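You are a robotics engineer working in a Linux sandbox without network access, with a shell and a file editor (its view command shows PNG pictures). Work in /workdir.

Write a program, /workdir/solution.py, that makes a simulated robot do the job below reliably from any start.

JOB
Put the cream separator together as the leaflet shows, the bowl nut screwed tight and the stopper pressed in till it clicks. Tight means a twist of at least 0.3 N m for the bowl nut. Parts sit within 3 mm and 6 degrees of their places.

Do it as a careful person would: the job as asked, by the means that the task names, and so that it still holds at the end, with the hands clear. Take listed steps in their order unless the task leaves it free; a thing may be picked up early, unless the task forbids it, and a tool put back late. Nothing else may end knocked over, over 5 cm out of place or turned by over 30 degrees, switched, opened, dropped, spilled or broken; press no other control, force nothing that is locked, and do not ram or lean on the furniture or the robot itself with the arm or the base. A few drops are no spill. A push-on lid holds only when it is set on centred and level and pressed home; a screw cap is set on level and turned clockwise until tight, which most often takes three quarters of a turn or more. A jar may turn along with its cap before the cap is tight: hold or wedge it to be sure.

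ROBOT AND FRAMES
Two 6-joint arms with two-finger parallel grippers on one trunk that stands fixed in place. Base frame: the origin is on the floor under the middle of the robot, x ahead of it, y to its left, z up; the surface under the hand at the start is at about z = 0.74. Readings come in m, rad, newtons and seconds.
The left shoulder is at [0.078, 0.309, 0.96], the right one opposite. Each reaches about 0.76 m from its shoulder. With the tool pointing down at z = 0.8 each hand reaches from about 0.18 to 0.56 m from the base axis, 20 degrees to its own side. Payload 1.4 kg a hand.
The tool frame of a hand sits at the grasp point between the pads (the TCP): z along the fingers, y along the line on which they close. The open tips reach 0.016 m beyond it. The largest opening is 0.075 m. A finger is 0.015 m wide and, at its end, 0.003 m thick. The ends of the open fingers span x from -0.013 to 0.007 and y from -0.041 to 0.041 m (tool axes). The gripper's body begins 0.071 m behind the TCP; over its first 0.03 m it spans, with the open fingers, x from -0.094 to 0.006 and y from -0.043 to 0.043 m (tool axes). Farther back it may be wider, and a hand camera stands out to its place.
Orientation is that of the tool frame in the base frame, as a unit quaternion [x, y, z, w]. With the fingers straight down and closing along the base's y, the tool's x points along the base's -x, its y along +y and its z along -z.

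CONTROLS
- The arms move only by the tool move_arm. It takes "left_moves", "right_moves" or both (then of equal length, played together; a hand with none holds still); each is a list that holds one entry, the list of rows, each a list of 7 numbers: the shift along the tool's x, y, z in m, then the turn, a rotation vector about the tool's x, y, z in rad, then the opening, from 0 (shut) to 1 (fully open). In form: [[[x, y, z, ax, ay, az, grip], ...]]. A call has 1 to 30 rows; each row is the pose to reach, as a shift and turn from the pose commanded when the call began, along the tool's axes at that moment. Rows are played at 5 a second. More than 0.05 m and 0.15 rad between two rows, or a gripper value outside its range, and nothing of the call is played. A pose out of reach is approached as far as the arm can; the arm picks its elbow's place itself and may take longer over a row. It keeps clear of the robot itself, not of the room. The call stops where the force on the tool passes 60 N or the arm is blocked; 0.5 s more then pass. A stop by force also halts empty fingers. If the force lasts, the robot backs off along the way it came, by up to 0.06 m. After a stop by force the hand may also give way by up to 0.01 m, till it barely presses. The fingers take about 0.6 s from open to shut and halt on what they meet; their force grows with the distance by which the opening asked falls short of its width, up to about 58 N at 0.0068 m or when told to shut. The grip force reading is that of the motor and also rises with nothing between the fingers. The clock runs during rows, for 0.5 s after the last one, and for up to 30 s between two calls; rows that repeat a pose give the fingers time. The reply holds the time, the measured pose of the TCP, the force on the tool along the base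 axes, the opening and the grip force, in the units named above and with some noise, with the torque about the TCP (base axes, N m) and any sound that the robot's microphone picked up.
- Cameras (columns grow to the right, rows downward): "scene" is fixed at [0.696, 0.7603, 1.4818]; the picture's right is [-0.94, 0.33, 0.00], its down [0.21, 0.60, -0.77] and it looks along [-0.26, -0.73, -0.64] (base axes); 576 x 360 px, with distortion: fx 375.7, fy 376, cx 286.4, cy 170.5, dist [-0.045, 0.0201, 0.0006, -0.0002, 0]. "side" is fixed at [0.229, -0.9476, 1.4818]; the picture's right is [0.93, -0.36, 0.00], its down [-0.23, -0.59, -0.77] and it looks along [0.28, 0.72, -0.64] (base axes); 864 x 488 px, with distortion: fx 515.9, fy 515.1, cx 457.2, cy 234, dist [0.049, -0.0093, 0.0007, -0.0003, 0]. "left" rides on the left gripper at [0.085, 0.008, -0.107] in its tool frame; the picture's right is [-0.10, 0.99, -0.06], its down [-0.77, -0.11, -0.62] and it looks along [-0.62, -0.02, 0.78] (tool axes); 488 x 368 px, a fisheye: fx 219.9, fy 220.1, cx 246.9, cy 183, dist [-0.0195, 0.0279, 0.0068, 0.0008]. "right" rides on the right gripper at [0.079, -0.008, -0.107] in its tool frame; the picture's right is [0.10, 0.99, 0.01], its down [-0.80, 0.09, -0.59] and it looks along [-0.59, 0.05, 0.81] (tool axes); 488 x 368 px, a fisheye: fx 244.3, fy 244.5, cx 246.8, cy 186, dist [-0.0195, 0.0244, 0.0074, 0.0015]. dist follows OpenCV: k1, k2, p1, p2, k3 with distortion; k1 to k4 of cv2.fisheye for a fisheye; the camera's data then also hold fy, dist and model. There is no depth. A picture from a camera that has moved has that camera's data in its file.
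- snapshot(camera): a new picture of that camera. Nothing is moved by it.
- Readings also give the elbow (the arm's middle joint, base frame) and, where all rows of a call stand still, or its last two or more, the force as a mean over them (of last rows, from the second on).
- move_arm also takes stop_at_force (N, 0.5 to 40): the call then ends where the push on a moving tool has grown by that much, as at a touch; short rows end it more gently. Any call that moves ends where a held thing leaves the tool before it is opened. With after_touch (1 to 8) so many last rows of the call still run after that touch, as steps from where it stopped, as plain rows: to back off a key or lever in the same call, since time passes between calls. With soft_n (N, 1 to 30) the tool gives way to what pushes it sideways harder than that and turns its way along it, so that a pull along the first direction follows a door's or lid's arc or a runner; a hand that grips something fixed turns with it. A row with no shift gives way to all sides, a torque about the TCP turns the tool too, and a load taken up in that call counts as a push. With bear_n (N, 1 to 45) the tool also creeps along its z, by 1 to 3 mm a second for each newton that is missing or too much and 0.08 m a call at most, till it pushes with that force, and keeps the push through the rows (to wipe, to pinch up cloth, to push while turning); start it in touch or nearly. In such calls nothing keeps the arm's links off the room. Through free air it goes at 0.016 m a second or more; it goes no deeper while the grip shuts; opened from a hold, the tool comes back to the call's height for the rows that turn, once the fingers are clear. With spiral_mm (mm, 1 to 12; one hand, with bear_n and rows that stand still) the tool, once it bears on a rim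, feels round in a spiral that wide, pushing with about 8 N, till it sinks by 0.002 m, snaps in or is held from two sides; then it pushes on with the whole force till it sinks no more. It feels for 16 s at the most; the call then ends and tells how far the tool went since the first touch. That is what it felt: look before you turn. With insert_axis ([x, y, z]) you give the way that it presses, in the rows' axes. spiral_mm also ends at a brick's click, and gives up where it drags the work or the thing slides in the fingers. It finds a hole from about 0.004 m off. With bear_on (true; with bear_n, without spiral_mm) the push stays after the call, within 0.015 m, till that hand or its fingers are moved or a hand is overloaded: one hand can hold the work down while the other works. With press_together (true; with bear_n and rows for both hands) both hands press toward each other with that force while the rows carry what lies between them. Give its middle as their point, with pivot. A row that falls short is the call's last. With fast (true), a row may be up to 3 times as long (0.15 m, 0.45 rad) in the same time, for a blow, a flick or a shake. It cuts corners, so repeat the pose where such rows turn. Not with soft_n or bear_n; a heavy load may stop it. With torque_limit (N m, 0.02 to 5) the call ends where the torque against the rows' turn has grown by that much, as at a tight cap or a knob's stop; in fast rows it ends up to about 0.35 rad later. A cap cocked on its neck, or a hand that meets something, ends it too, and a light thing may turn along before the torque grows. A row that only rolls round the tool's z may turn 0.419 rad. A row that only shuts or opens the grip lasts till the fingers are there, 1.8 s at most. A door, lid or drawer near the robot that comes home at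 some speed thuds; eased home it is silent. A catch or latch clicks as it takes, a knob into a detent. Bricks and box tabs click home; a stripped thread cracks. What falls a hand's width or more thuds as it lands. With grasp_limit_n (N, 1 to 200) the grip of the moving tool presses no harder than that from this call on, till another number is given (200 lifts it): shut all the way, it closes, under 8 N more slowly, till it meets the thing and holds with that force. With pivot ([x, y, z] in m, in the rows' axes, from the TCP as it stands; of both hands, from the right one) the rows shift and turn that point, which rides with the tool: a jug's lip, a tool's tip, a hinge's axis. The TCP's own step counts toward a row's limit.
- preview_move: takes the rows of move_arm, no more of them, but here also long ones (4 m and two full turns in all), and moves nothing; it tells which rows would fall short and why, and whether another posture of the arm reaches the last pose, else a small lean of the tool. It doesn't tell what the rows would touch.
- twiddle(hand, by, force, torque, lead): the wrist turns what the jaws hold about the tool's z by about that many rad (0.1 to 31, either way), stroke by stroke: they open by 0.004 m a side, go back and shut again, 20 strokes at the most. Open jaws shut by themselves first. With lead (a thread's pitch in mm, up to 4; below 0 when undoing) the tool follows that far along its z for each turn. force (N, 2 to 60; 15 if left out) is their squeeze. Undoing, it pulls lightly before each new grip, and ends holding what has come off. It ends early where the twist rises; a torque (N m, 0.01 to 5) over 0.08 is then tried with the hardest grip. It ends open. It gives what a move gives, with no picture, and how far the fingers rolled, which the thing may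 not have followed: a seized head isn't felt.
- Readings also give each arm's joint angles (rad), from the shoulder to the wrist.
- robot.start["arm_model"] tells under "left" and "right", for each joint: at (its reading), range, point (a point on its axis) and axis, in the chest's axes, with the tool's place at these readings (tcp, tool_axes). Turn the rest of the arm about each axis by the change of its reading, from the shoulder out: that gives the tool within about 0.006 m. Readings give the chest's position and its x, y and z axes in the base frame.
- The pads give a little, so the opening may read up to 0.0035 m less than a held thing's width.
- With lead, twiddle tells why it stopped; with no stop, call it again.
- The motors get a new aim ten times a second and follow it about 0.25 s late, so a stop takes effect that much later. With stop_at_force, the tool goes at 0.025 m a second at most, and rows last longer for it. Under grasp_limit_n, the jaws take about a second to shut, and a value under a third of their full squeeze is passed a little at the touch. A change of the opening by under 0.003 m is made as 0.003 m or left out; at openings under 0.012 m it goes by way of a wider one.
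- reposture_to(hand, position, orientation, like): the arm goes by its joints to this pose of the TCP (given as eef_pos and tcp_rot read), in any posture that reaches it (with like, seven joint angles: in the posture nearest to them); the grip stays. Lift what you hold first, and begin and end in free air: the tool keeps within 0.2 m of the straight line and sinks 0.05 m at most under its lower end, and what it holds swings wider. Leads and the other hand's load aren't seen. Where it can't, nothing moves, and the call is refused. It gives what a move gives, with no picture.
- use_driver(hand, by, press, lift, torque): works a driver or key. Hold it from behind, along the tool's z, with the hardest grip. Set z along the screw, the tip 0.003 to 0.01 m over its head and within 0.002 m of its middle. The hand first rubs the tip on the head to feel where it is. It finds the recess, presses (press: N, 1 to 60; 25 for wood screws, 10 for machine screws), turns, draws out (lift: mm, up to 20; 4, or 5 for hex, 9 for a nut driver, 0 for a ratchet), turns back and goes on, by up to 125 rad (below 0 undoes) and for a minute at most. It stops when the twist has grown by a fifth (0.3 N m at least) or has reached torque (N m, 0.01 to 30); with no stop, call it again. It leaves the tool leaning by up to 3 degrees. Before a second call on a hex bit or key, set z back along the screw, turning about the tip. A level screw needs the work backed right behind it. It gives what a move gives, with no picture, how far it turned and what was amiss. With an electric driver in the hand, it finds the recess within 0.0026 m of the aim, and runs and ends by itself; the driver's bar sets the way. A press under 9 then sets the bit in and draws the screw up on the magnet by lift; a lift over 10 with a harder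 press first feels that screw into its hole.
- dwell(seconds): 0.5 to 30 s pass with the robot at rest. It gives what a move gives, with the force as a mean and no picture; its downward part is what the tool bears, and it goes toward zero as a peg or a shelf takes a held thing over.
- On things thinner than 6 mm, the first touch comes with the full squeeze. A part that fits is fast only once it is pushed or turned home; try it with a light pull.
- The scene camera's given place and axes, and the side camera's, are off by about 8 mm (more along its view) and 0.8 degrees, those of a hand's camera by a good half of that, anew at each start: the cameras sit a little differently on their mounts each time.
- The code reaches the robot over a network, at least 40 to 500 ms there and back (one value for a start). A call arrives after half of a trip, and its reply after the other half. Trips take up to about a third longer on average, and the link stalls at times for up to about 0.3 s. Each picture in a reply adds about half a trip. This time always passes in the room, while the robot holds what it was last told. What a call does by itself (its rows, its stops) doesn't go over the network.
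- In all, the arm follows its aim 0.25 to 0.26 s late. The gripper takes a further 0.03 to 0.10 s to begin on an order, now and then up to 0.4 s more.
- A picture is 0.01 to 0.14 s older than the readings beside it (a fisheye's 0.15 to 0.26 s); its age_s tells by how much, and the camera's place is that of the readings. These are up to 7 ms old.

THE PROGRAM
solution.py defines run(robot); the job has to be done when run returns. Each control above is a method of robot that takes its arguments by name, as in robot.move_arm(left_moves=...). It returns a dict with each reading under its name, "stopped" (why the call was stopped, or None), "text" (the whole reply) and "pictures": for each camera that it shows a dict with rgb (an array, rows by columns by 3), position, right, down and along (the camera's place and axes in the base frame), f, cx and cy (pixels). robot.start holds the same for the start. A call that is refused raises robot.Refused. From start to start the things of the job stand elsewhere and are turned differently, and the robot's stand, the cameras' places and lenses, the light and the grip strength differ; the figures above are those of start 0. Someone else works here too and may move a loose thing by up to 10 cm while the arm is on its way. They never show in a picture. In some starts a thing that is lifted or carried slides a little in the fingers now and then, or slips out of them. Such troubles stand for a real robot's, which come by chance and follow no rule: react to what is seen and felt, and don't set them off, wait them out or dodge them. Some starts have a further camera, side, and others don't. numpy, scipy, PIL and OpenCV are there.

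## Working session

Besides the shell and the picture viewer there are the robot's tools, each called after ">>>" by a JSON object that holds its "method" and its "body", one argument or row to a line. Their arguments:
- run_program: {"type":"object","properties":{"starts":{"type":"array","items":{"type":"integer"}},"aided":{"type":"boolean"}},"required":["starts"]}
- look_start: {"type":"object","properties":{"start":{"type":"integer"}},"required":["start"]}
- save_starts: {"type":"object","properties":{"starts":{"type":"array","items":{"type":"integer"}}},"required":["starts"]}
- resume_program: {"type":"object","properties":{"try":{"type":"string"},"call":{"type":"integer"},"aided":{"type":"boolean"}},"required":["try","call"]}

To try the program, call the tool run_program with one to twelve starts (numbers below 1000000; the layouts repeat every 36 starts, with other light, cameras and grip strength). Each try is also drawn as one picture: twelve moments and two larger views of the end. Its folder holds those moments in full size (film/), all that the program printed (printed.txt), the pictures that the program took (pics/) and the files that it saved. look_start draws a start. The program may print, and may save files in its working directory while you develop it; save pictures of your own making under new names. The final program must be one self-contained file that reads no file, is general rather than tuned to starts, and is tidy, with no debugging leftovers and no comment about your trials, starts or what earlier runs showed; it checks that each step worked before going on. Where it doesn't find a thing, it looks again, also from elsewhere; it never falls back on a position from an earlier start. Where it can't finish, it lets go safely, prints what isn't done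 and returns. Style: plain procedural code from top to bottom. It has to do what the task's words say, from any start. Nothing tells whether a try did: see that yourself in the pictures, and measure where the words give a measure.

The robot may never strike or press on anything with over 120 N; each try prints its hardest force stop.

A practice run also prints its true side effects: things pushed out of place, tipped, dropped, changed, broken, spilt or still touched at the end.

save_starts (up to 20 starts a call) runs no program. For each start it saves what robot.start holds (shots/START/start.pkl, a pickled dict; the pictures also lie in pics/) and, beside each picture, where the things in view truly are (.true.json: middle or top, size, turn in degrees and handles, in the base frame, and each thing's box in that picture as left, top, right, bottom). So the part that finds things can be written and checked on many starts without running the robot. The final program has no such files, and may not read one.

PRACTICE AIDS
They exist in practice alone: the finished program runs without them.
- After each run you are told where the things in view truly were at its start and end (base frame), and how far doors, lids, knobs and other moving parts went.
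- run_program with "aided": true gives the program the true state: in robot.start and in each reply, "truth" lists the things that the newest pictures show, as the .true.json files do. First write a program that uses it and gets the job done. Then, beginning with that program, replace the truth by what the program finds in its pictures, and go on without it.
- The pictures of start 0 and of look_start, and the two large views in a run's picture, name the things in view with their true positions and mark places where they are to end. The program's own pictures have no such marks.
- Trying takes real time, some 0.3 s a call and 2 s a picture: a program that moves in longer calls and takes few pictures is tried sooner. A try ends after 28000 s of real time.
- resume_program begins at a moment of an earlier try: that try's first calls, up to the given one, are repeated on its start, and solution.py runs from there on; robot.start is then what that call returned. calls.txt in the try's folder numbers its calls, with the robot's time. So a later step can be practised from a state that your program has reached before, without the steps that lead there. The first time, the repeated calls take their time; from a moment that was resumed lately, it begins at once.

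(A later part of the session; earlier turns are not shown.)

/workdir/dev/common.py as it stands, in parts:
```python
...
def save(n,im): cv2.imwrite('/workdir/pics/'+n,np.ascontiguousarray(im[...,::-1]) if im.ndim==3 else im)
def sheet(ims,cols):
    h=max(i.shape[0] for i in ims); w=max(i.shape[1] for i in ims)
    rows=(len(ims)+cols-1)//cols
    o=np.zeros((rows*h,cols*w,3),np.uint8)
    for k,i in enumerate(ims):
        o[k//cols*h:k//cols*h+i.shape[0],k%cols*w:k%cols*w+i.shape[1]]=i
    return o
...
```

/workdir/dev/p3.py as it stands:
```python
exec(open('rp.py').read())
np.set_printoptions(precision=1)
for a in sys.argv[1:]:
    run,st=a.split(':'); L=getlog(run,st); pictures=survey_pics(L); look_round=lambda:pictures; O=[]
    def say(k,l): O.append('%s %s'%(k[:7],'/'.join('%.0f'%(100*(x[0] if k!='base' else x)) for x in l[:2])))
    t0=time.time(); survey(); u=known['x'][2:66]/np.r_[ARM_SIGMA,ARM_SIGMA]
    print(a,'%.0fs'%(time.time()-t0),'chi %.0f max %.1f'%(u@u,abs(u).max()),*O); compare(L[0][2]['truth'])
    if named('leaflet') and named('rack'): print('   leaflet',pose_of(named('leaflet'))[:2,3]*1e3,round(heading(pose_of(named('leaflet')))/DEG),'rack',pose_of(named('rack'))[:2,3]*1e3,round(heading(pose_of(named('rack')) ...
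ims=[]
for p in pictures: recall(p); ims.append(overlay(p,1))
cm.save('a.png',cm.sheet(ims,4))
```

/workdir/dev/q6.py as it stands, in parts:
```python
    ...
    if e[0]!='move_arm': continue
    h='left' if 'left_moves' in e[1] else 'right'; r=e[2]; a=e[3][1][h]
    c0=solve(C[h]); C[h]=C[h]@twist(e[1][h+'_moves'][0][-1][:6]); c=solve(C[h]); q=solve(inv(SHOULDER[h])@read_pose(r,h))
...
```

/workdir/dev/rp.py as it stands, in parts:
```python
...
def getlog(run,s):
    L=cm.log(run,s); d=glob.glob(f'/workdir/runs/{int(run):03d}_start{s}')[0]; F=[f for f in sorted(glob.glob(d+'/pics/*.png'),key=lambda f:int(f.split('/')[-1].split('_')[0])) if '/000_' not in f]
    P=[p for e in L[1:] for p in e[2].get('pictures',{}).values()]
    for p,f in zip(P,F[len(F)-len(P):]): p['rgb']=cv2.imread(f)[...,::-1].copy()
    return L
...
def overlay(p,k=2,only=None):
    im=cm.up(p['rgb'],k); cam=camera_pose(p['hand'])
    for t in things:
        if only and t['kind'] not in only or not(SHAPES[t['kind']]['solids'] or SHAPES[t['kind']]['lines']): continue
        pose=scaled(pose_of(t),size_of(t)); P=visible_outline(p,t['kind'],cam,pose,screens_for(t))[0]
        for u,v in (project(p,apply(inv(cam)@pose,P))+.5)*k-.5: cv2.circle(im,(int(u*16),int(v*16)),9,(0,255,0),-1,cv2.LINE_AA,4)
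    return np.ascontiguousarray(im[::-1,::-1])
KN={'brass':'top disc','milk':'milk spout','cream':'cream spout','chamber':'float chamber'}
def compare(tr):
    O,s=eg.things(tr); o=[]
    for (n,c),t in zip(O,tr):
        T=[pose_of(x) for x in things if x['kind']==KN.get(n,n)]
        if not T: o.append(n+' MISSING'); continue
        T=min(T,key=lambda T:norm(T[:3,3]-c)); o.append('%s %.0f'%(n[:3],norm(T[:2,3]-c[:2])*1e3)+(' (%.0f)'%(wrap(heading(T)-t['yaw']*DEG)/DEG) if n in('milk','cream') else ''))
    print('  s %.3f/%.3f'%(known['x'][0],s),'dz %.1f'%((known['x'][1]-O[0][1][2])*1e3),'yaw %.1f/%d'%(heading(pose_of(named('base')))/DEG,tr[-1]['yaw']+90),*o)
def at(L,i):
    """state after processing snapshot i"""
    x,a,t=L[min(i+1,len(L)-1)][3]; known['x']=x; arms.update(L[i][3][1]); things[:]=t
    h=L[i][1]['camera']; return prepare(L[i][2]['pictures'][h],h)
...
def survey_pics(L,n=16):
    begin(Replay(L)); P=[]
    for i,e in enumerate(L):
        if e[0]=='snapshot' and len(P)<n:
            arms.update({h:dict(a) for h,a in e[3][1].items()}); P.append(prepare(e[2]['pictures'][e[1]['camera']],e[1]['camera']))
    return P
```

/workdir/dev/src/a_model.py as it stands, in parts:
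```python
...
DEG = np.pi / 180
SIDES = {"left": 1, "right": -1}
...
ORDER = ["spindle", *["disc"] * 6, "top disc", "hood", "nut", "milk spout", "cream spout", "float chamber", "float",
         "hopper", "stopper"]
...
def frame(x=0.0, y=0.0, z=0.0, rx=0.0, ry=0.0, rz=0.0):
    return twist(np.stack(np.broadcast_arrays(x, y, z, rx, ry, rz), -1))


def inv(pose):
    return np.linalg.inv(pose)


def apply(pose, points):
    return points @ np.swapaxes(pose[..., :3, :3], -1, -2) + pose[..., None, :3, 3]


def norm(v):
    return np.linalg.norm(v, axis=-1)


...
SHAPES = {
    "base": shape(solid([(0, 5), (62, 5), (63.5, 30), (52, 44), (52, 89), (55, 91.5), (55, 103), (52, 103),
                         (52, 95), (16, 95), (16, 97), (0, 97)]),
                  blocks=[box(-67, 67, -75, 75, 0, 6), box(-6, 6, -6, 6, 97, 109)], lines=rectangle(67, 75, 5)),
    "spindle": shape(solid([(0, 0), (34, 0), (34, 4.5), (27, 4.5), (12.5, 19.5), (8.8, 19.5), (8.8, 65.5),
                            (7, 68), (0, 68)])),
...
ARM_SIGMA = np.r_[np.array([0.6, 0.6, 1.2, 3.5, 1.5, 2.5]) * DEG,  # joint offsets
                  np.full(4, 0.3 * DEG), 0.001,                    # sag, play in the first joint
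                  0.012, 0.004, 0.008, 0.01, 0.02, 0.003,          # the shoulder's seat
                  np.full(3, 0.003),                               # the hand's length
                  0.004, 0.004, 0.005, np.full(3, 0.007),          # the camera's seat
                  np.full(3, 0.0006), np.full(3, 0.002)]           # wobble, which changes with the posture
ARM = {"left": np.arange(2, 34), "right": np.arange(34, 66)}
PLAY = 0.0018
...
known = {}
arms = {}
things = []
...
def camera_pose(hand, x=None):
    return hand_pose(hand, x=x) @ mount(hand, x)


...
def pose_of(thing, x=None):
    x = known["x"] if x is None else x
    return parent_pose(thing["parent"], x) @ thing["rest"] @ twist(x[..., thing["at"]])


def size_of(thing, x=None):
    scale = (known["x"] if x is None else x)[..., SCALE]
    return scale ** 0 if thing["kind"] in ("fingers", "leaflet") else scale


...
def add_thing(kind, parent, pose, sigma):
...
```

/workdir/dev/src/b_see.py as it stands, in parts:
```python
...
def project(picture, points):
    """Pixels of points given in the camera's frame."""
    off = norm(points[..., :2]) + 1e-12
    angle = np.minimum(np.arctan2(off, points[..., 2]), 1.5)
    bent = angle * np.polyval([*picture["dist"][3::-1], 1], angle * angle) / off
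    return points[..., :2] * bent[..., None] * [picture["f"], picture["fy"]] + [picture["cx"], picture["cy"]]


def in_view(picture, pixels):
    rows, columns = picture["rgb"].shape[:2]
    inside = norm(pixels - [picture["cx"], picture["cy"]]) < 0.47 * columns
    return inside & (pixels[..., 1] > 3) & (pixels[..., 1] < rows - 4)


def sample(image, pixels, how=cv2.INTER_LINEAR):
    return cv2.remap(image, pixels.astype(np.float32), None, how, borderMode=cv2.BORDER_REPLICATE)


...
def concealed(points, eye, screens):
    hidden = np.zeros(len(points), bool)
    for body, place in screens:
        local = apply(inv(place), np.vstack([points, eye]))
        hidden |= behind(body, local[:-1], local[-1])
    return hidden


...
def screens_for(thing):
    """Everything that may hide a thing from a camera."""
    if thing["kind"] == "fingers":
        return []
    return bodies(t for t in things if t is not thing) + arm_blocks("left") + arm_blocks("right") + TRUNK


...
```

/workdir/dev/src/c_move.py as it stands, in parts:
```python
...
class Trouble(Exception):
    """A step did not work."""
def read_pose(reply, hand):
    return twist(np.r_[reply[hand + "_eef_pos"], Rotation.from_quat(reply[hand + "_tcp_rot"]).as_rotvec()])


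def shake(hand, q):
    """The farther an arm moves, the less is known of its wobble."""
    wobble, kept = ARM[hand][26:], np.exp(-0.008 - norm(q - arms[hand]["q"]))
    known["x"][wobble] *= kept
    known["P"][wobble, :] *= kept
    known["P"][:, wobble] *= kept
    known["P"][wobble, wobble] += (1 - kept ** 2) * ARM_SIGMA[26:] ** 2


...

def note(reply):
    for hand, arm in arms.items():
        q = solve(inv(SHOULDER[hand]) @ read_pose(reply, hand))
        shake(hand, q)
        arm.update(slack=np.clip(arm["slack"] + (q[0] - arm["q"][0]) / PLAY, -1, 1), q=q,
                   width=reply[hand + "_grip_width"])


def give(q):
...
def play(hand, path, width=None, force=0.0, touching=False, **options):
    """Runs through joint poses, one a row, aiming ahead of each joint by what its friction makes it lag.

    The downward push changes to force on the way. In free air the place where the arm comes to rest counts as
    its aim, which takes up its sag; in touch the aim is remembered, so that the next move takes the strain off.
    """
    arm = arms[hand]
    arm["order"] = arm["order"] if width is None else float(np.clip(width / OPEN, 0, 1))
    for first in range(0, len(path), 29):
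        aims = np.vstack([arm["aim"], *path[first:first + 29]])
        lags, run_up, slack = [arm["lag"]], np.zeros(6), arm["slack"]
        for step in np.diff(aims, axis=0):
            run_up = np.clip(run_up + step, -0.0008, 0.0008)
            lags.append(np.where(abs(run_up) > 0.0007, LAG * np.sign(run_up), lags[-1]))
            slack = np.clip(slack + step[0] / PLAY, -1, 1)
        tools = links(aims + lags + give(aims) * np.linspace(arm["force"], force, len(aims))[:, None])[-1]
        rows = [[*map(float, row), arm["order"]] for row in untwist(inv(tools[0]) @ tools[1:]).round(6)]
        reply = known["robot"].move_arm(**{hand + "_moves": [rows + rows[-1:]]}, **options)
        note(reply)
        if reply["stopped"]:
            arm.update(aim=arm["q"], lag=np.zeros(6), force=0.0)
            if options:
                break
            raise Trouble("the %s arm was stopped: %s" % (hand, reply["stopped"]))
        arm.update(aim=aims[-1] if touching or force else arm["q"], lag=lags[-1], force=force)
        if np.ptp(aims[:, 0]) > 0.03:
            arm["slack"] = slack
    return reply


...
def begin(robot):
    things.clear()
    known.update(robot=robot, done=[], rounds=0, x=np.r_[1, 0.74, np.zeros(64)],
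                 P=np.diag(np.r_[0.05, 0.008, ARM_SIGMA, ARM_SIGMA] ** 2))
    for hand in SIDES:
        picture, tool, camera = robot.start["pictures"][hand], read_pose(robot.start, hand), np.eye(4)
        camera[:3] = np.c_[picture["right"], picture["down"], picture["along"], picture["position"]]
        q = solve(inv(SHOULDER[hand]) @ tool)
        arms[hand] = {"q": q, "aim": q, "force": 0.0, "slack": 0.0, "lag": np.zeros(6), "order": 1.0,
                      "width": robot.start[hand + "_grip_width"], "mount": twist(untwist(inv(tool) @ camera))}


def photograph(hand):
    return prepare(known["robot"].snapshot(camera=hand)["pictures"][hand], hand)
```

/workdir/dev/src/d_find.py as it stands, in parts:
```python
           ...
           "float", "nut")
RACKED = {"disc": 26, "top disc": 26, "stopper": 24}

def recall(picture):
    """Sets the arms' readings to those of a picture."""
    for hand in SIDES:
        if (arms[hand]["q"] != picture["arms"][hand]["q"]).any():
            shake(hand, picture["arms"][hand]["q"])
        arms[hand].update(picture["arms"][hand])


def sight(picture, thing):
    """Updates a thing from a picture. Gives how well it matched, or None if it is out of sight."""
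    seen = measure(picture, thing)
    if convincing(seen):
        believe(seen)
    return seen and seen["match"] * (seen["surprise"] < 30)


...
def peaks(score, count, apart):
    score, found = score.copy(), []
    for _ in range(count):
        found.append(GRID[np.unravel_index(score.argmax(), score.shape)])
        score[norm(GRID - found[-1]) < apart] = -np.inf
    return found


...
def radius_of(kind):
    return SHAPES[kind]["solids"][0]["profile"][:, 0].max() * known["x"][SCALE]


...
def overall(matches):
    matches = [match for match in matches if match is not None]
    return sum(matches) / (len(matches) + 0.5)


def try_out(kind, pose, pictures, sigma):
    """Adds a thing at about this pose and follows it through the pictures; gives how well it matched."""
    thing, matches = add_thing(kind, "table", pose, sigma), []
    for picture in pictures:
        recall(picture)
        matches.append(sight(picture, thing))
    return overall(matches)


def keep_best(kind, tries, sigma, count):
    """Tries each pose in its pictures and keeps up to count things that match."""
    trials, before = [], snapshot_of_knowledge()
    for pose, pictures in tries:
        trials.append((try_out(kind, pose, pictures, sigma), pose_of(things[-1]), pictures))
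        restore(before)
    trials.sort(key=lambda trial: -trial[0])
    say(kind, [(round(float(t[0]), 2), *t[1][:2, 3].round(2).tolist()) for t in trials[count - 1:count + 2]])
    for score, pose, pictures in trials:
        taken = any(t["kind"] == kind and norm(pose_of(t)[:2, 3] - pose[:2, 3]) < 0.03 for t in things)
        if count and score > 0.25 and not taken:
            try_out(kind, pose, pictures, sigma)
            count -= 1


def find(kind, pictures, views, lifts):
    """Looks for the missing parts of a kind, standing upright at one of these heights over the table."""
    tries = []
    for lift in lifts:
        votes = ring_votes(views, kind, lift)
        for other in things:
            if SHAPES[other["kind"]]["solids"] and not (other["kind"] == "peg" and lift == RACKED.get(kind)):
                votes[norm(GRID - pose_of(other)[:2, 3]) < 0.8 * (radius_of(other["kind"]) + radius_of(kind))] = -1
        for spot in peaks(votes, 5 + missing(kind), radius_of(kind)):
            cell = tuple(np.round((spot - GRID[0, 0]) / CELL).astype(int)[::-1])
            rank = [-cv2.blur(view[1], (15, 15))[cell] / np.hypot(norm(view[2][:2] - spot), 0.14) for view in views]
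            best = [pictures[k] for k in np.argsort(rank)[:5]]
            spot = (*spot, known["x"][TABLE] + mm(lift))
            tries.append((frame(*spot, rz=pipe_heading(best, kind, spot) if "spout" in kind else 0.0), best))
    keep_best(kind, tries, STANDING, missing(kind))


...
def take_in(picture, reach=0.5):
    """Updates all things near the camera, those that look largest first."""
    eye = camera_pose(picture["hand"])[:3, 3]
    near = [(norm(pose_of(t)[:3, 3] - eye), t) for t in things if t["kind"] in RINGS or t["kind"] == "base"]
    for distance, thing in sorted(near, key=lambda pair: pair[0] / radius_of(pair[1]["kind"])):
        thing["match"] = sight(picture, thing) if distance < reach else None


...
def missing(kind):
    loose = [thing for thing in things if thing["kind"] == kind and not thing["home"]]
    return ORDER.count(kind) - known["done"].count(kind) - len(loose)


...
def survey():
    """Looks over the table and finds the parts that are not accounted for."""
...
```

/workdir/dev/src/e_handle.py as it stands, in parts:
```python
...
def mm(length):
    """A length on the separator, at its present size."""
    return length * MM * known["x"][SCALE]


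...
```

```bash
cd /workdir/dev; cat > r6.py <<'E'
exec(open('rp.py').read())
np.set_printoptions(precision=1)
for st in (4,5):
    L=cm.log(17,st); M=[(i,e) for i,e in enumerate(L) if e[0]=='move_arm']; o=[]
    for (i,a),(j,b) in zip(M,M[1:]):
        h='left' if 'left_moves' in a[1] else 'right'
        if h+'_moves' not in b[1]: o.append('%d%s:%.1f'%(len(a[1][h+'_moves'][0]),h[0],1e3*norm(np.subtract(a[2][h+'_eef_pos'],b[2][h+'_eef_pos']))))
    print(*o); print([ (e[1]['camera'][0],e[2]['pictures'][e[1]['camera']]['age_s']) for e in L[:36:3] if e[0]=='snapshot'])
L=getlog(17,4); pictures=survey_pics(L); O,s=eg.things(L[0][2]['truth'])
known['x'][:2]=s,O[0][1][2]; known['P'][0,0]=known['P'][1,1]=1e-9
for (n,c),t in zip(O,L[0][2]['truth']): add_thing(KN.get(n,n),'table',frame(*c,rz=t['yaw']*DEG),[.0004,.0004,.0004,.001,.001,.02])
known['x'][2:66]=L[90][3][0][2:66]
for it in range(4):
    P=np.diag(known['P']).copy(); P[2:66]=np.r_[ARM_SIGMA,ARM_SIGMA]**2; known['P']=np.diag(P); la=np.r_[ARM["left"][:26], ARM["right"][:26]]; pull=known['x'][la]/P[la]
    for p in pictures:
        recall(p); take_in(p)
        if it==3: print(arms[p['hand']]['q'].round(2).tolist(),round(arms[p['hand']]['slack']),known['x'][ARM[p['hand']][26:]]/ARM_SIGMA[26:],[round(float(t['match']),2) for t in things if t.get('match') is not None])
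    known['x']-=known['P'][:,la]@pull
for h in SIDES: print((known['x'][ARM[h]]/ARM_SIGMA)[:26])
E
python r6.py
```

```text
10r:0.1 7l:0.3 3r:0.2 21l:2.3 7r:0.0 7l:0.0 22r:0.0 4l:0.1 16r:0.0 3l:0.1 7r:0.1 8l:0.0
[('l', 0.226), ('l', 0.205), ('l', 0.226), ('r', 0.236), ('r', 0.232)]
10r:0.1 7l:0.1 10r:0.0 4l:0.1 14r:0.1 21l:0.0 4r:0.0 19l:0.1 7r:0.0 19l:0.1 4r:0.0 20l:0.1 7r:0.1 20l:0.0 4r:0.1 19l:0.0 7r:0.1 19l:0.0 3r:0.0 18l:0.0 7r:0.1 18l:0.0 9r:0.0 18l:0.0
[('l', 0.221), ('l', 0.226), ('l', 0.215), ('r', 0.193), ('r', 0.209)]
[-0.17, 0.01, 1.72, 1.36, 0.01, 0.27] 1 [-0.1  0.  -0.3  0.1 -0.1 -0. ] [0.34, 0.45, 0.5, 0.57, 0.36, 0.32, 0.41, 0.43, 0.66, 0.49]
[-0.17, -0.06, 1.89, 1.31, -0.0, -1.13] 1 [ 0.  -0.   0.1  0.1 -0.2 -0.4] [0.49, 0.46, 0.45, 0.49, 0.46, 0.61, 0.41, 0.61, 0.47]
[-0.92, 0.25, 1.51, 0.94, 0.42, 0.72] -1 [-0.2 -0.1 -0.6  0.1  0.2  0.7] [0.59, 0.47, 0.38, 0.32, 0.43, 0.15, 0.48, 0.5]
[-0.52, 0.2, 1.4, 1.04, -0.03, -0.06] 1 [-0.6  0.3 -0.6 -0.  -0.2  0.5] [0.47, 0.56, 0.4, 0.48, 0.53]
[-0.42, 0.77, 0.62, 1.25, 0.05, 0.09] 1 [ 0.4 -0.9 -0.1  0.8  0.3  0. ] [0.11, 0.47]
[-0.22, 0.48, 1.14, 1.26, -0.31, -0.83] 1 [-0.6  1.7 -1.  -1.3 -0.3  0.2] [0.72, 0.35, 0.44, 0.61, 0.53]
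[0.08, 0.74, 0.67, 1.33, -0.04, -0.08] 1 [ 1.1  0.5 -0.9 -0.2  1.   0.5] [0.62, 0.4]
[0.4, 0.23, 1.48, 1.3, 0.05, 0.3] 1 [-0.5  0.4 -1.1  0.1 -0.4 -0. ] [0.4, 0.6, 0.55, 0.42, 0.61, 0.4, 0.56, 0.59]
[0.17, 0.02, 1.72, 1.35, -0.01, -0.26] 1 [ 0. -0.  0. -0.  0. -0.] [0.52, 0.55, 0.59]
[0.16, -0.06, 1.88, 1.32, 0.0, 1.14] -1 [ 0.   0.   0.   0.   0.  -0.1] [0.51, 0.6, 0.48]
[0.93, 0.25, 1.51, 0.95, -0.43, -0.73] 1 [0.  0.1 0.  0.2 0.1 0.1] [0.57, 0.48, 0.45, 0.57, 0.3, 0.46, 0.7, 0.68, 0.52]
[0.53, 0.2, 1.4, 1.04, 0.04, 0.06] -1 [0.1 0.1 0.2 0.2 0.2 0.1] [0.45, 0.51, 0.65, 0.69, 0.41]
[0.41, 0.77, 0.62, 1.25, -0.05, -0.09] -1 [ 0.1  0.2 -0.   0.1  0.1  0.2] [0.54, 0.35, 0.63, 0.45]
[0.22, 0.49, 1.14, 1.26, 0.3, 0.84] -1 [-0.  -0.1  0.   0.2  0.1  0.3] [0.49, 0.47, 0.59, 0.68]
[-0.09, 0.75, 0.66, 1.35, 0.04, 0.09] -1 [ 0.   0.1  0.  -0.2  0.   0.1] [0.63]
[-0.4, 0.22, 1.49, 1.29, -0.05, -0.3] -1 [ 0.  -0.1  0.   0.1 -0.  -0.1] [0.64]
[ 0.3  2.3 -2.5  2.2 -1.  -0.4  3.7 -1.2  0.7 -0.6  0.5  1.6  0.1 -2.3 -0.1 -1.2  0.1  0.8 -0.  -0.  -0.1 -0.8 -0.9 -2.4  0.4  0.3]
[-0.3  0.6 -0.2 -0.3  0.7  0.6  0.8 -0.1  0.5 -0.7  0.5 -0.5 -0.3 -0.4 -0.2 -0.7 -0.1 -0.3 -0.  -0.9 -0.1  1.  -1.  -0.  -0.9 -0.7]
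```

```bash
cd /workdir/dev; sed -i 's/^known\[.x.\]\[2:66\]=L.*$//; s/^for st in (4,5)/for st in ()/' r6.py; cat >> r6.py <<'E'
ims=[]
for p in pictures[3:7]: recall(p); ims.append(overlay(p,2))
cm.save('a.png',cm.sheet(ims,2))
E
python r6.py | sed -n '1,8p;17,18p'
```

```text
[-0.17, 0.01, 1.72, 1.36, 0.01, 0.27] 1 [-0.1  0.  -0.3  0.1 -0.1 -0.1] [0.35, 0.45, 0.5, 0.58, 0.37, 0.32, 0.42, 0.43, 0.66, 0.49]
[-0.17, -0.06, 1.89, 1.31, -0.0, -1.13] 1 [ 0.   0.   0.1  0.1 -0.2 -0.4] [0.48, 0.47, 0.45, 0.49, 0.45, 0.61, 0.41, 0.61, 0.47]
[-0.92, 0.25, 1.51, 0.94, 0.42, 0.72] -1 [-0.2 -0.1 -0.6  0.1  0.2  0.7] [0.59, 0.51, 0.32, 0.43, 0.14, 0.48, 0.5]
[-0.52, 0.2, 1.4, 1.04, -0.03, -0.06] 1 [-0.6  0.3 -0.5 -0.  -0.1  0.5] [0.48, 0.56, 0.4, 0.48, 0.53]
[-0.42, 0.77, 0.62, 1.25, 0.05, 0.09] 1 [ 0.4 -1.  -0.   0.8  0.4  0. ] [0.13, 0.47]
[-0.22, 0.48, 1.14, 1.26, -0.31, -0.83] 1 [-0.6  1.7 -1.  -1.3 -0.4  0.4] [0.72, 0.37, 0.43, 0.61, 0.53]
[0.08, 0.74, 0.67, 1.33, -0.04, -0.08] 1 [ 1.2  0.5 -1.  -0.2  1.   0.7] [0.62, 0.39]
[0.4, 0.23, 1.48, 1.3, 0.05, 0.3] 1 [-0.5  0.4 -1.1  0.1 -0.4 -0. ] [0.4, 0.6, 0.55, 0.42, 0.61, 0.39, 0.56, 0.59]
[ 0.3  2.3 -2.5  2.2 -1.  -0.4  3.7 -1.2  0.7 -0.6  0.6  1.6  0.1 -2.3  0.  -1.2  0.1  0.8 -0.  -0.  -0.1 -0.8 -0.9 -2.4  0.4  0.3]
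[-0.2  0.6 -0.2 -0.3  0.7  0.6  0.9 -0.1  0.5 -0.7  0.4 -0.5 -0.3 -0.4 -0.2 -0.7 -0.1 -0.3 -0.  -0.9 -0.1  1.  -1.  -0.  -0.9 -0.7]
```

View /workdir/pics/a.png

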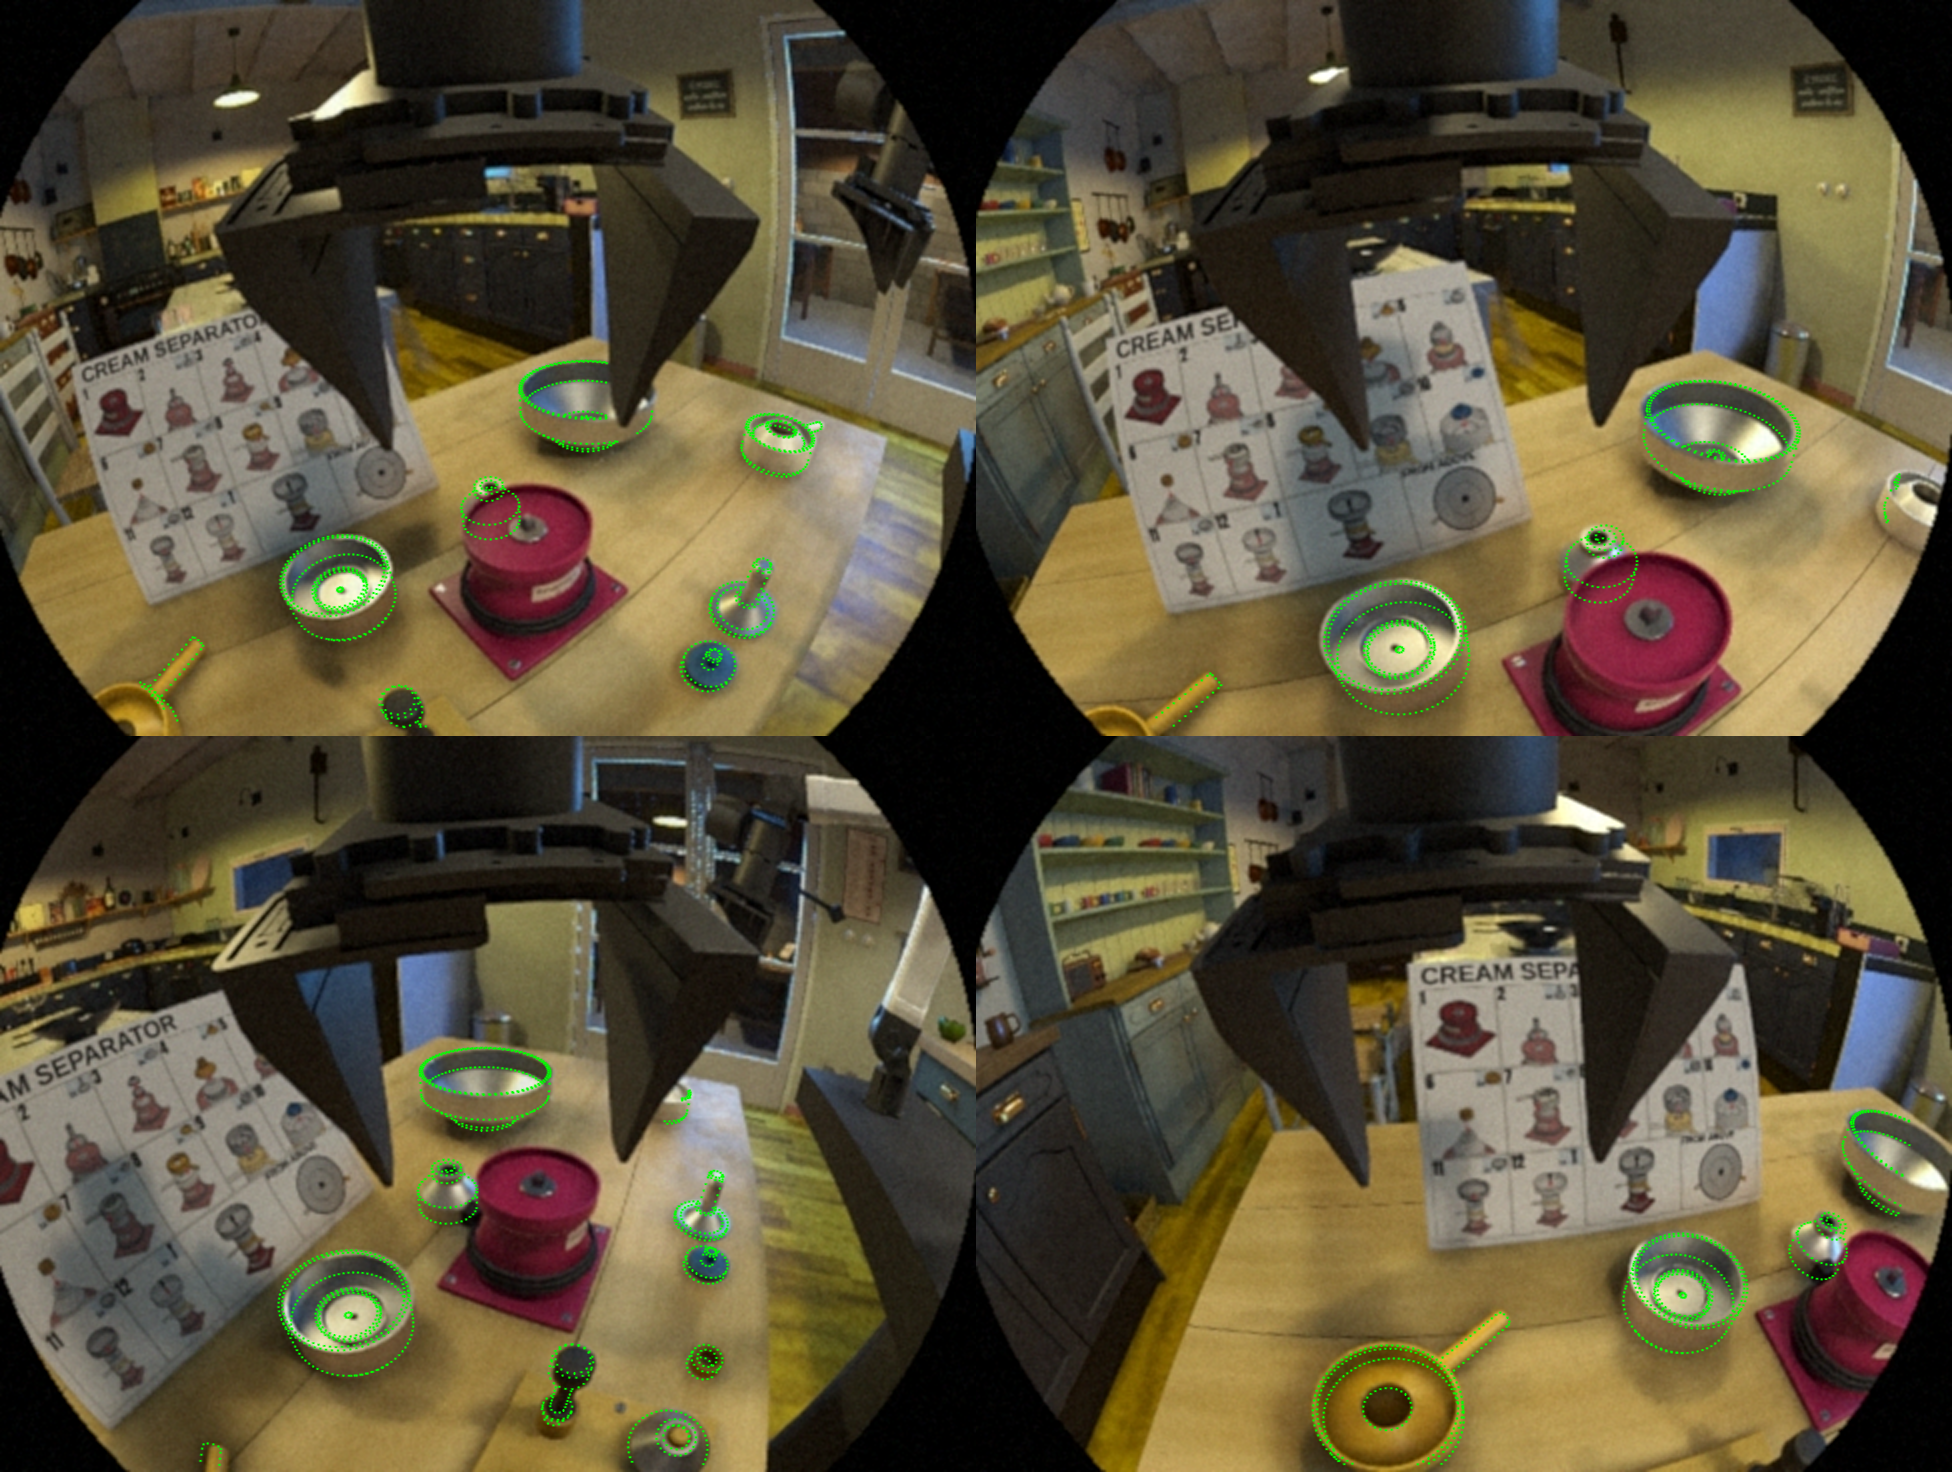

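```bash
cd /workdir/dev; python - <<'E'
p='src/d_find.py'; s=open(p).read()
s=s.replace('''def try_out(''','''def warmth(picture, disc):
    """How yellow a disc's cone looks: brass is near 1, steel near 0."""
    angles = np.linspace(0, 2 * np.pi, 40)
    cone = apply(pose_of(disc), mm(np.c_[21 * np.cos(angles), 21 * np.sin(angles), 9 + 0 * angles]))
    camera = camera_pose(picture["hand"])
    pixels = project(picture, apply(inv(camera), cone))
    shown = in_view(picture, pixels) & ~concealed(cone, camera[:3, 3], screens_for(disc))
    red, _, blue = sample(picture["rgb"], pixels[None])[0].T + 5.0
    return np.median((1 - blue / red)[shown]) if shown.mean() > 0.5 else None


def try_out(''')
open(p,'w').write(s)
E
cat > r7.py <<'E'
exec(open('rp.py').read())
for run,st in [(17,0),(17,3),(17,4),(17,5),(8,8),(8,9),(8,22),(8,24)]:
    L=getlog(run,st); P=survey_pics(L); look_round=lambda:P; say=lambda *a:0; find_leaflet=say; survey(); o=[]
    for t in things:
        if 'disc' in t['kind']:
            w=[]
            for p in P:
                recall(p)
                if norm(camera_pose(p['hand'])[:3,3]-pose_of(t)[:3,3])<.45: w.append(warmth(p,t))
            o.append('%s %.2f'%(t['kind'][0],np.mean([x for x in w if x is not None])))
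    print(run,st,*o); compare(L[0][2]['truth'])
E
python r7.py
```

```text
17 0 t 0.74 d 0.26 d 0.32 d 0.31 d 0.33 d 0.27 d 0.28
  s 1.041/1.040 dz 3.7 yaw -3.4/-3 spi 4 dis 1 dis 1 dis 1 dis 1 dis 1 dis 1 bra 2 hoo 4 mil 7 (-0) cre 3 (-0) cha 3 flo 5 hop 8 nut 5 sto 2
17 3 t 0.76 d 0.22 d 0.20 d 0.26 d 0.29 d 0.27 d 0.36
  s 1.052/1.050 dz 7.0 yaw -5.9/-6 spi 5 dis 8 dis 7 dis 7 dis 7 dis 8 dis 7 bra 7 hoo 5 mil 5 (0) cre 7 (-0) cha 5 flo 4 hop 5 nut 6 sto 6
17 4 t 0.73 d 0.26 d 0.24 d 0.27 d 0.30 d 0.28 d 0.31
  s 0.962/0.960 dz 8.4 yaw -1.5/-2 spi 4 dis 5 dis 4 dis 4 dis 4 dis 5 dis 4 bra 4 hoo 9 mil 6 (1) cre 5 (1) cha 6 flo 3 hop 8 nut 3 sto 4
17 5 t 0.86 d 0.34 d 0.34 d 0.33 d 0.36 d 0.32 d 0.33
  s 1.003/1.000 dz 0.7 yaw -3.7/-4 spi 5 dis 6 dis 6 dis 5 dis 6 dis 6 dis 5 bra 5 hoo 3 mil 6 (0) cre 2 (1) cha 5 flo 3 hop 3 nut 4 sto 4
8 8 t 0.79 d 0.33 d 0.34 d 0.39 d 0.27 d 0.41 d 0.39
  s 0.946/0.940 dz 3.6 yaw -6.9/-6 spi 8 dis 4 dis 4 dis 4 dis 4 dis 4 dis 4 bra 5 hoo 6 mil 10 (-1) cre 5 (-0) cha 7 flo 10 hop 13 nut 9 sto 6
8 9 t 0.75 d 0.31 d 0.30 d 0.35 d 0.33 d 0.30 d 0.31
  s 0.972/0.975 dz 1.3 yaw 7.0/6 spi 4 dis 6 dis 6 dis 5 dis 4 dis 6 dis 5 bra 5 hoo 6 mil 5 (1) cre 8 (-0) cha 7 flo 5 hop 5 nut 3 sto 5
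8 22 t 0.70 d 0.28 d 0.30 d 0.20 d 0.26 d 0.26 d 0.21
  s 1.010/1.010 dz 0.9 yaw -2.7/-3 spi 5 dis 7 dis 6 dis 6 dis 5 dis 6 dis 7 bra 5 hoo 4 mil 7 (0) cre 3 (0) cha 6 flo 5 hop 4 nut 6 sto 6
8 24 t 0.73 d 0.19 d 0.25 d 0.17 d 0.22 d 0.21 d 0.27
  s 1.015/1.005 dz 3.2 yaw -4.6/-6 spi 7 dis 6 dis 5 dis 5 dis 5 dis 7 dis 6 bra 7 hoo 9 milk MISSING cre 788 (-52) cha 10 flo 6 hop 21 nut 4 sto 7
```

```bash
cd /workdir/dev; python - <<'E'
p='src/d_find.py'; s=open(p).read()
a=s.index('def warmth('); b=s.index('def keep_best')
s=s[:a]+'''def warmth(picture, thing):
    """How yellow the visible points of a thing look: near 0.8 for brass, 0.3 for steel, below 0 for blue."""
    r, z = SHAPES[thing["kind"]]["solids"][0]["profile"].T
    ring = np.c_[r[1:] + r[:-1], 0 * r[1:], z[1:] + z[:-1]] / 2 * size_of(thing)
    points = apply(pose_of(thing) @ frame(rz=np.arange(12) * np.pi / 6), ring).reshape(-1, 3)
    camera = camera_pose(picture["hand"])
    pixels = project(picture, apply(inv(camera), points))
    red, _, blue = sample(picture["rgb"], pixels[None])[0].T + 5.0
    return (1 - blue / red)[in_view(picture, pixels) & ~concealed(points, camera[:3, 3], screens_for(thing))]


def try_out(kind, pose, pictures, sigma):
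    """Adds a thing at about this pose and follows it through the pictures; gives how well shape and colour match."""
    thing, matches, colours = add_thing(kind, "table", pose, sigma), [], []
    for picture in pictures:
        recall(picture)
        matches.append(sight(picture, thing))
        if kind in ORDER:
            colours.extend(warmth(picture, thing))
    wrong = (np.median(colours) - 0.55) * (-1 if kind in YELLOW else 1) if colours else -1
    thing['w'] = colours and np.median(colours)
    return overall(matches) * np.interp(wrong, [-0.05, 0.1], [1, 0.5])


'''+s[b:]
s=s.replace('RACKED = {','YELLOW = ("top disc", "nut", "cream spout")\nRACKED = {')
s=s.replace('peaks(votes, 5 + missing(kind), radius_of(kind))','peaks(votes, 12 if "disc" in kind else 7, radius_of(kind))')
open(p,'w').write(s)
p='src/c_move.py'; s=open(p).read()
s=s.replace('''        shake(hand, q)
        arm.update(slack=np.clip(arm["slack"] + (q[0] - arm["q"][0]) / PLAY, -1, 1), q=q,
                   width=reply[hand + "_grip_width"])
''','''        shake(hand, q)
        arm.update(slack=np.clip(arm["slack"] + (q[0] - arm["q"][0]) / PLAY, -1, 1), still=norm(q - arm["q"]) < 0.003,
                   q=q, aim=arm["aim"] if arm["touching"] else q, width=reply[hand + "_grip_width"])
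''')
s=s.replace('''        note(reply)
        if reply["stopped"]:
            arm.update(aim=arm["q"], lag=np.zeros(6), force=0.0)
            if options:
                break
            raise Trouble("the %s arm was stopped: %s" % (hand, reply["stopped"]))
        arm.update(aim=aims[-1] if touching or force else arm["q"], lag=lags[-1], force=force)
''','''        if reply["stopped"]:
            arm.update(touching=False, lag=np.zeros(6), force=0.0)
            note(reply)
            if "torque" in reply["stopped"]:
                break
            raise Trouble("the %s arm was %s" % (hand, reply["stopped"]))
        arm.update(touching=touching or force > 0, aim=aims[-1], lag=lags[-1], force=force)
        note(reply)
''')
s=s.replace('''"order": 1.0,
                      "width"''','''"order": 1.0,
                      "touching": False, "still": True,
                      "width"''')
s=s.replace('''def photograph(hand):
''','''def photograph(hand):
    """Pictures lag behind the readings, so the arm has to have come to rest."""
    for _ in range(5):
        if not arms[hand]["still"]:
            note(known["robot"].dwell(seconds=0.5))
''')
open(p,'w').write(s)
E
sed -i "s/^    if named('leaflet')/    print('   ',*['%s %.2f'%(t['kind'][:3],t['w']) for t in things if t.get('w')])\n    if 0 and named('leaflet')/" p3.py
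export OMP_NUM_THREADS=1; python p3.py 8:0 8:8 > o1.txt 2>&1 & python p3.py 16:4 8:22 8:24 > o2.txt 2>&1; wait; cat o1.txt o2.txt
```

```text
8:0 36s chi 20 max 1.8 base 176/191 base 202/201 hopper 52/14 cream s 62/19 milk sp 49/31 float c 45/14 top dis 45/18 disc 40/20 stopper 45/14 hood 50/18 spindle 48/15 float 48/16 nut 57/18 leaflet 71/71
  s 1.037/1.040 dz 6.3 yaw -3.4/-3 spi 3 dis 2 dis 2 dis 2 dis 1 dis 2 dis 2 bra 2 hoo 3 mil 5 (-0) cre 3 (-0) cha 3 flo 4 hop 6 nut 4 sto 2
    hop 0.23 cre 0.79 mil 0.24 flo 0.18 top 0.76 dis 0.33 dis 0.30 dis 0.32 dis 0.35 dis 0.35 dis 0.35 sto 0.45 hoo 0.22 spi 0.23 flo -0.73 nut 0.65
8:8 36s chi 38 max 2.1 base 192/196 base 200/198 hopper 49/12 cream s 54/19 milk sp 41/31 float c 41/10 top dis 36/25 disc 31/17 stopper 40/12 hood 51/15 spindle 42/16 float 40/13 nut 48/16 leaflet 65/65
  s 0.944/0.940 dz 5.1 yaw -6.9/-6 spi 8 dis 4 dis 4 dis 4 dis 4 dis 5 dis 4 bra 6 hoo 6 mil 9 (-1) cre 6 (-0) cha 7 flo 9 hop 13 nut 8 sto 6
    hop 0.19 cre 0.82 mil 0.25 flo 0.23 top 0.78 dis 0.39 dis 0.45 dis 0.41 dis 0.35 dis 0.41 dis 0.41 sto 0.51 hoo 0.29 spi 0.27 flo -0.16 nut 0.76
16:4 41s chi 54 max 3.1 base 191/189 base 208/205 hopper 59/13 cream s 51/20 milk sp 48/23 float c 37/12 top dis 38/17 disc 17/14 stopper 44/11 hood 44/17 spindle 47/20 float 48/13 nut 58/9 leaflet 70/68 disc 31/29
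  s 0.963/0.960 dz 9.7 yaw -1.4/-2 spi 6 dis 9 dis 9 dis 10 dis 9 dis 8 dis 9 bra 9 hoo 7 mil 5 (1) cre 10 (1) cha 9 flo 7 hop 5 nut 8 sto 8
    hop 0.18 cre 0.76 mil 0.18 flo 0.22 top 0.74 dis 0.31 dis 0.34 dis 0.36 dis 0.35 dis 0.37 sto 0.52 hoo 0.23 spi 0.15 flo -1.07 nut 0.71 dis 0.33
8:22 38s chi 20 max 1.9 base 86/179 base 194/193 hopper 52/13 cream s 51/16 milk sp 40/28 float c 41/12 top dis 36/17 disc 37/17 stopper 42/15 hood 46/15 spindle 42/17 float 46/24 nut 43/15 leaflet 75/75
  s 1.011/1.010 dz -1.3 yaw -2.7/-3 spi 5 dis 7 dis 6 dis 6 dis 5 dis 7 dis 7 bra 6 hoo 3 mil 7 (0) cre 2 (0) cha 6 flo 5 hop 3 nut 6 sto 6
    hop 0.13 cre 0.69 mil 0.20 flo 0.18 top 0.71 dis 0.31 dis 0.33 dis 0.28 dis 0.33 dis 0.32 dis 0.30 sto 0.47 hoo 0.22 spi 0.17 flo -0.97 nut 0.69
8:24 38s chi 74 max 3.6 base 186/176 base 177/169 hopper 35/14 cream s 25/20 milk sp 49/19 float c 31/12 cream s 33/7 top dis 40/16 disc 37/16 stopper 41/8 hood 40/12 spindle 46/13 float 43/14 nut 47/9 leaflet 44/44
  s 1.017/1.005 dz 2.8 yaw -4.8/-6 spi 6 dis 7 dis 6 dis 5 dis 4 dis 8 dis 7 bra 7 hoo 8 mil 13 (2) cre 10 (-0) cha 11 flo 5 hop 21 nut 4 sto 6
    hop 0.18 mil 0.10 flo 0.12 cre 0.68 top 0.74 dis 0.25 dis 0.24 dis 0.21 dis 0.26 dis 0.22 dis 0.25 sto 0.36 hoo 0.20 spi 0.16 flo -0.92 nut 0.71
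```

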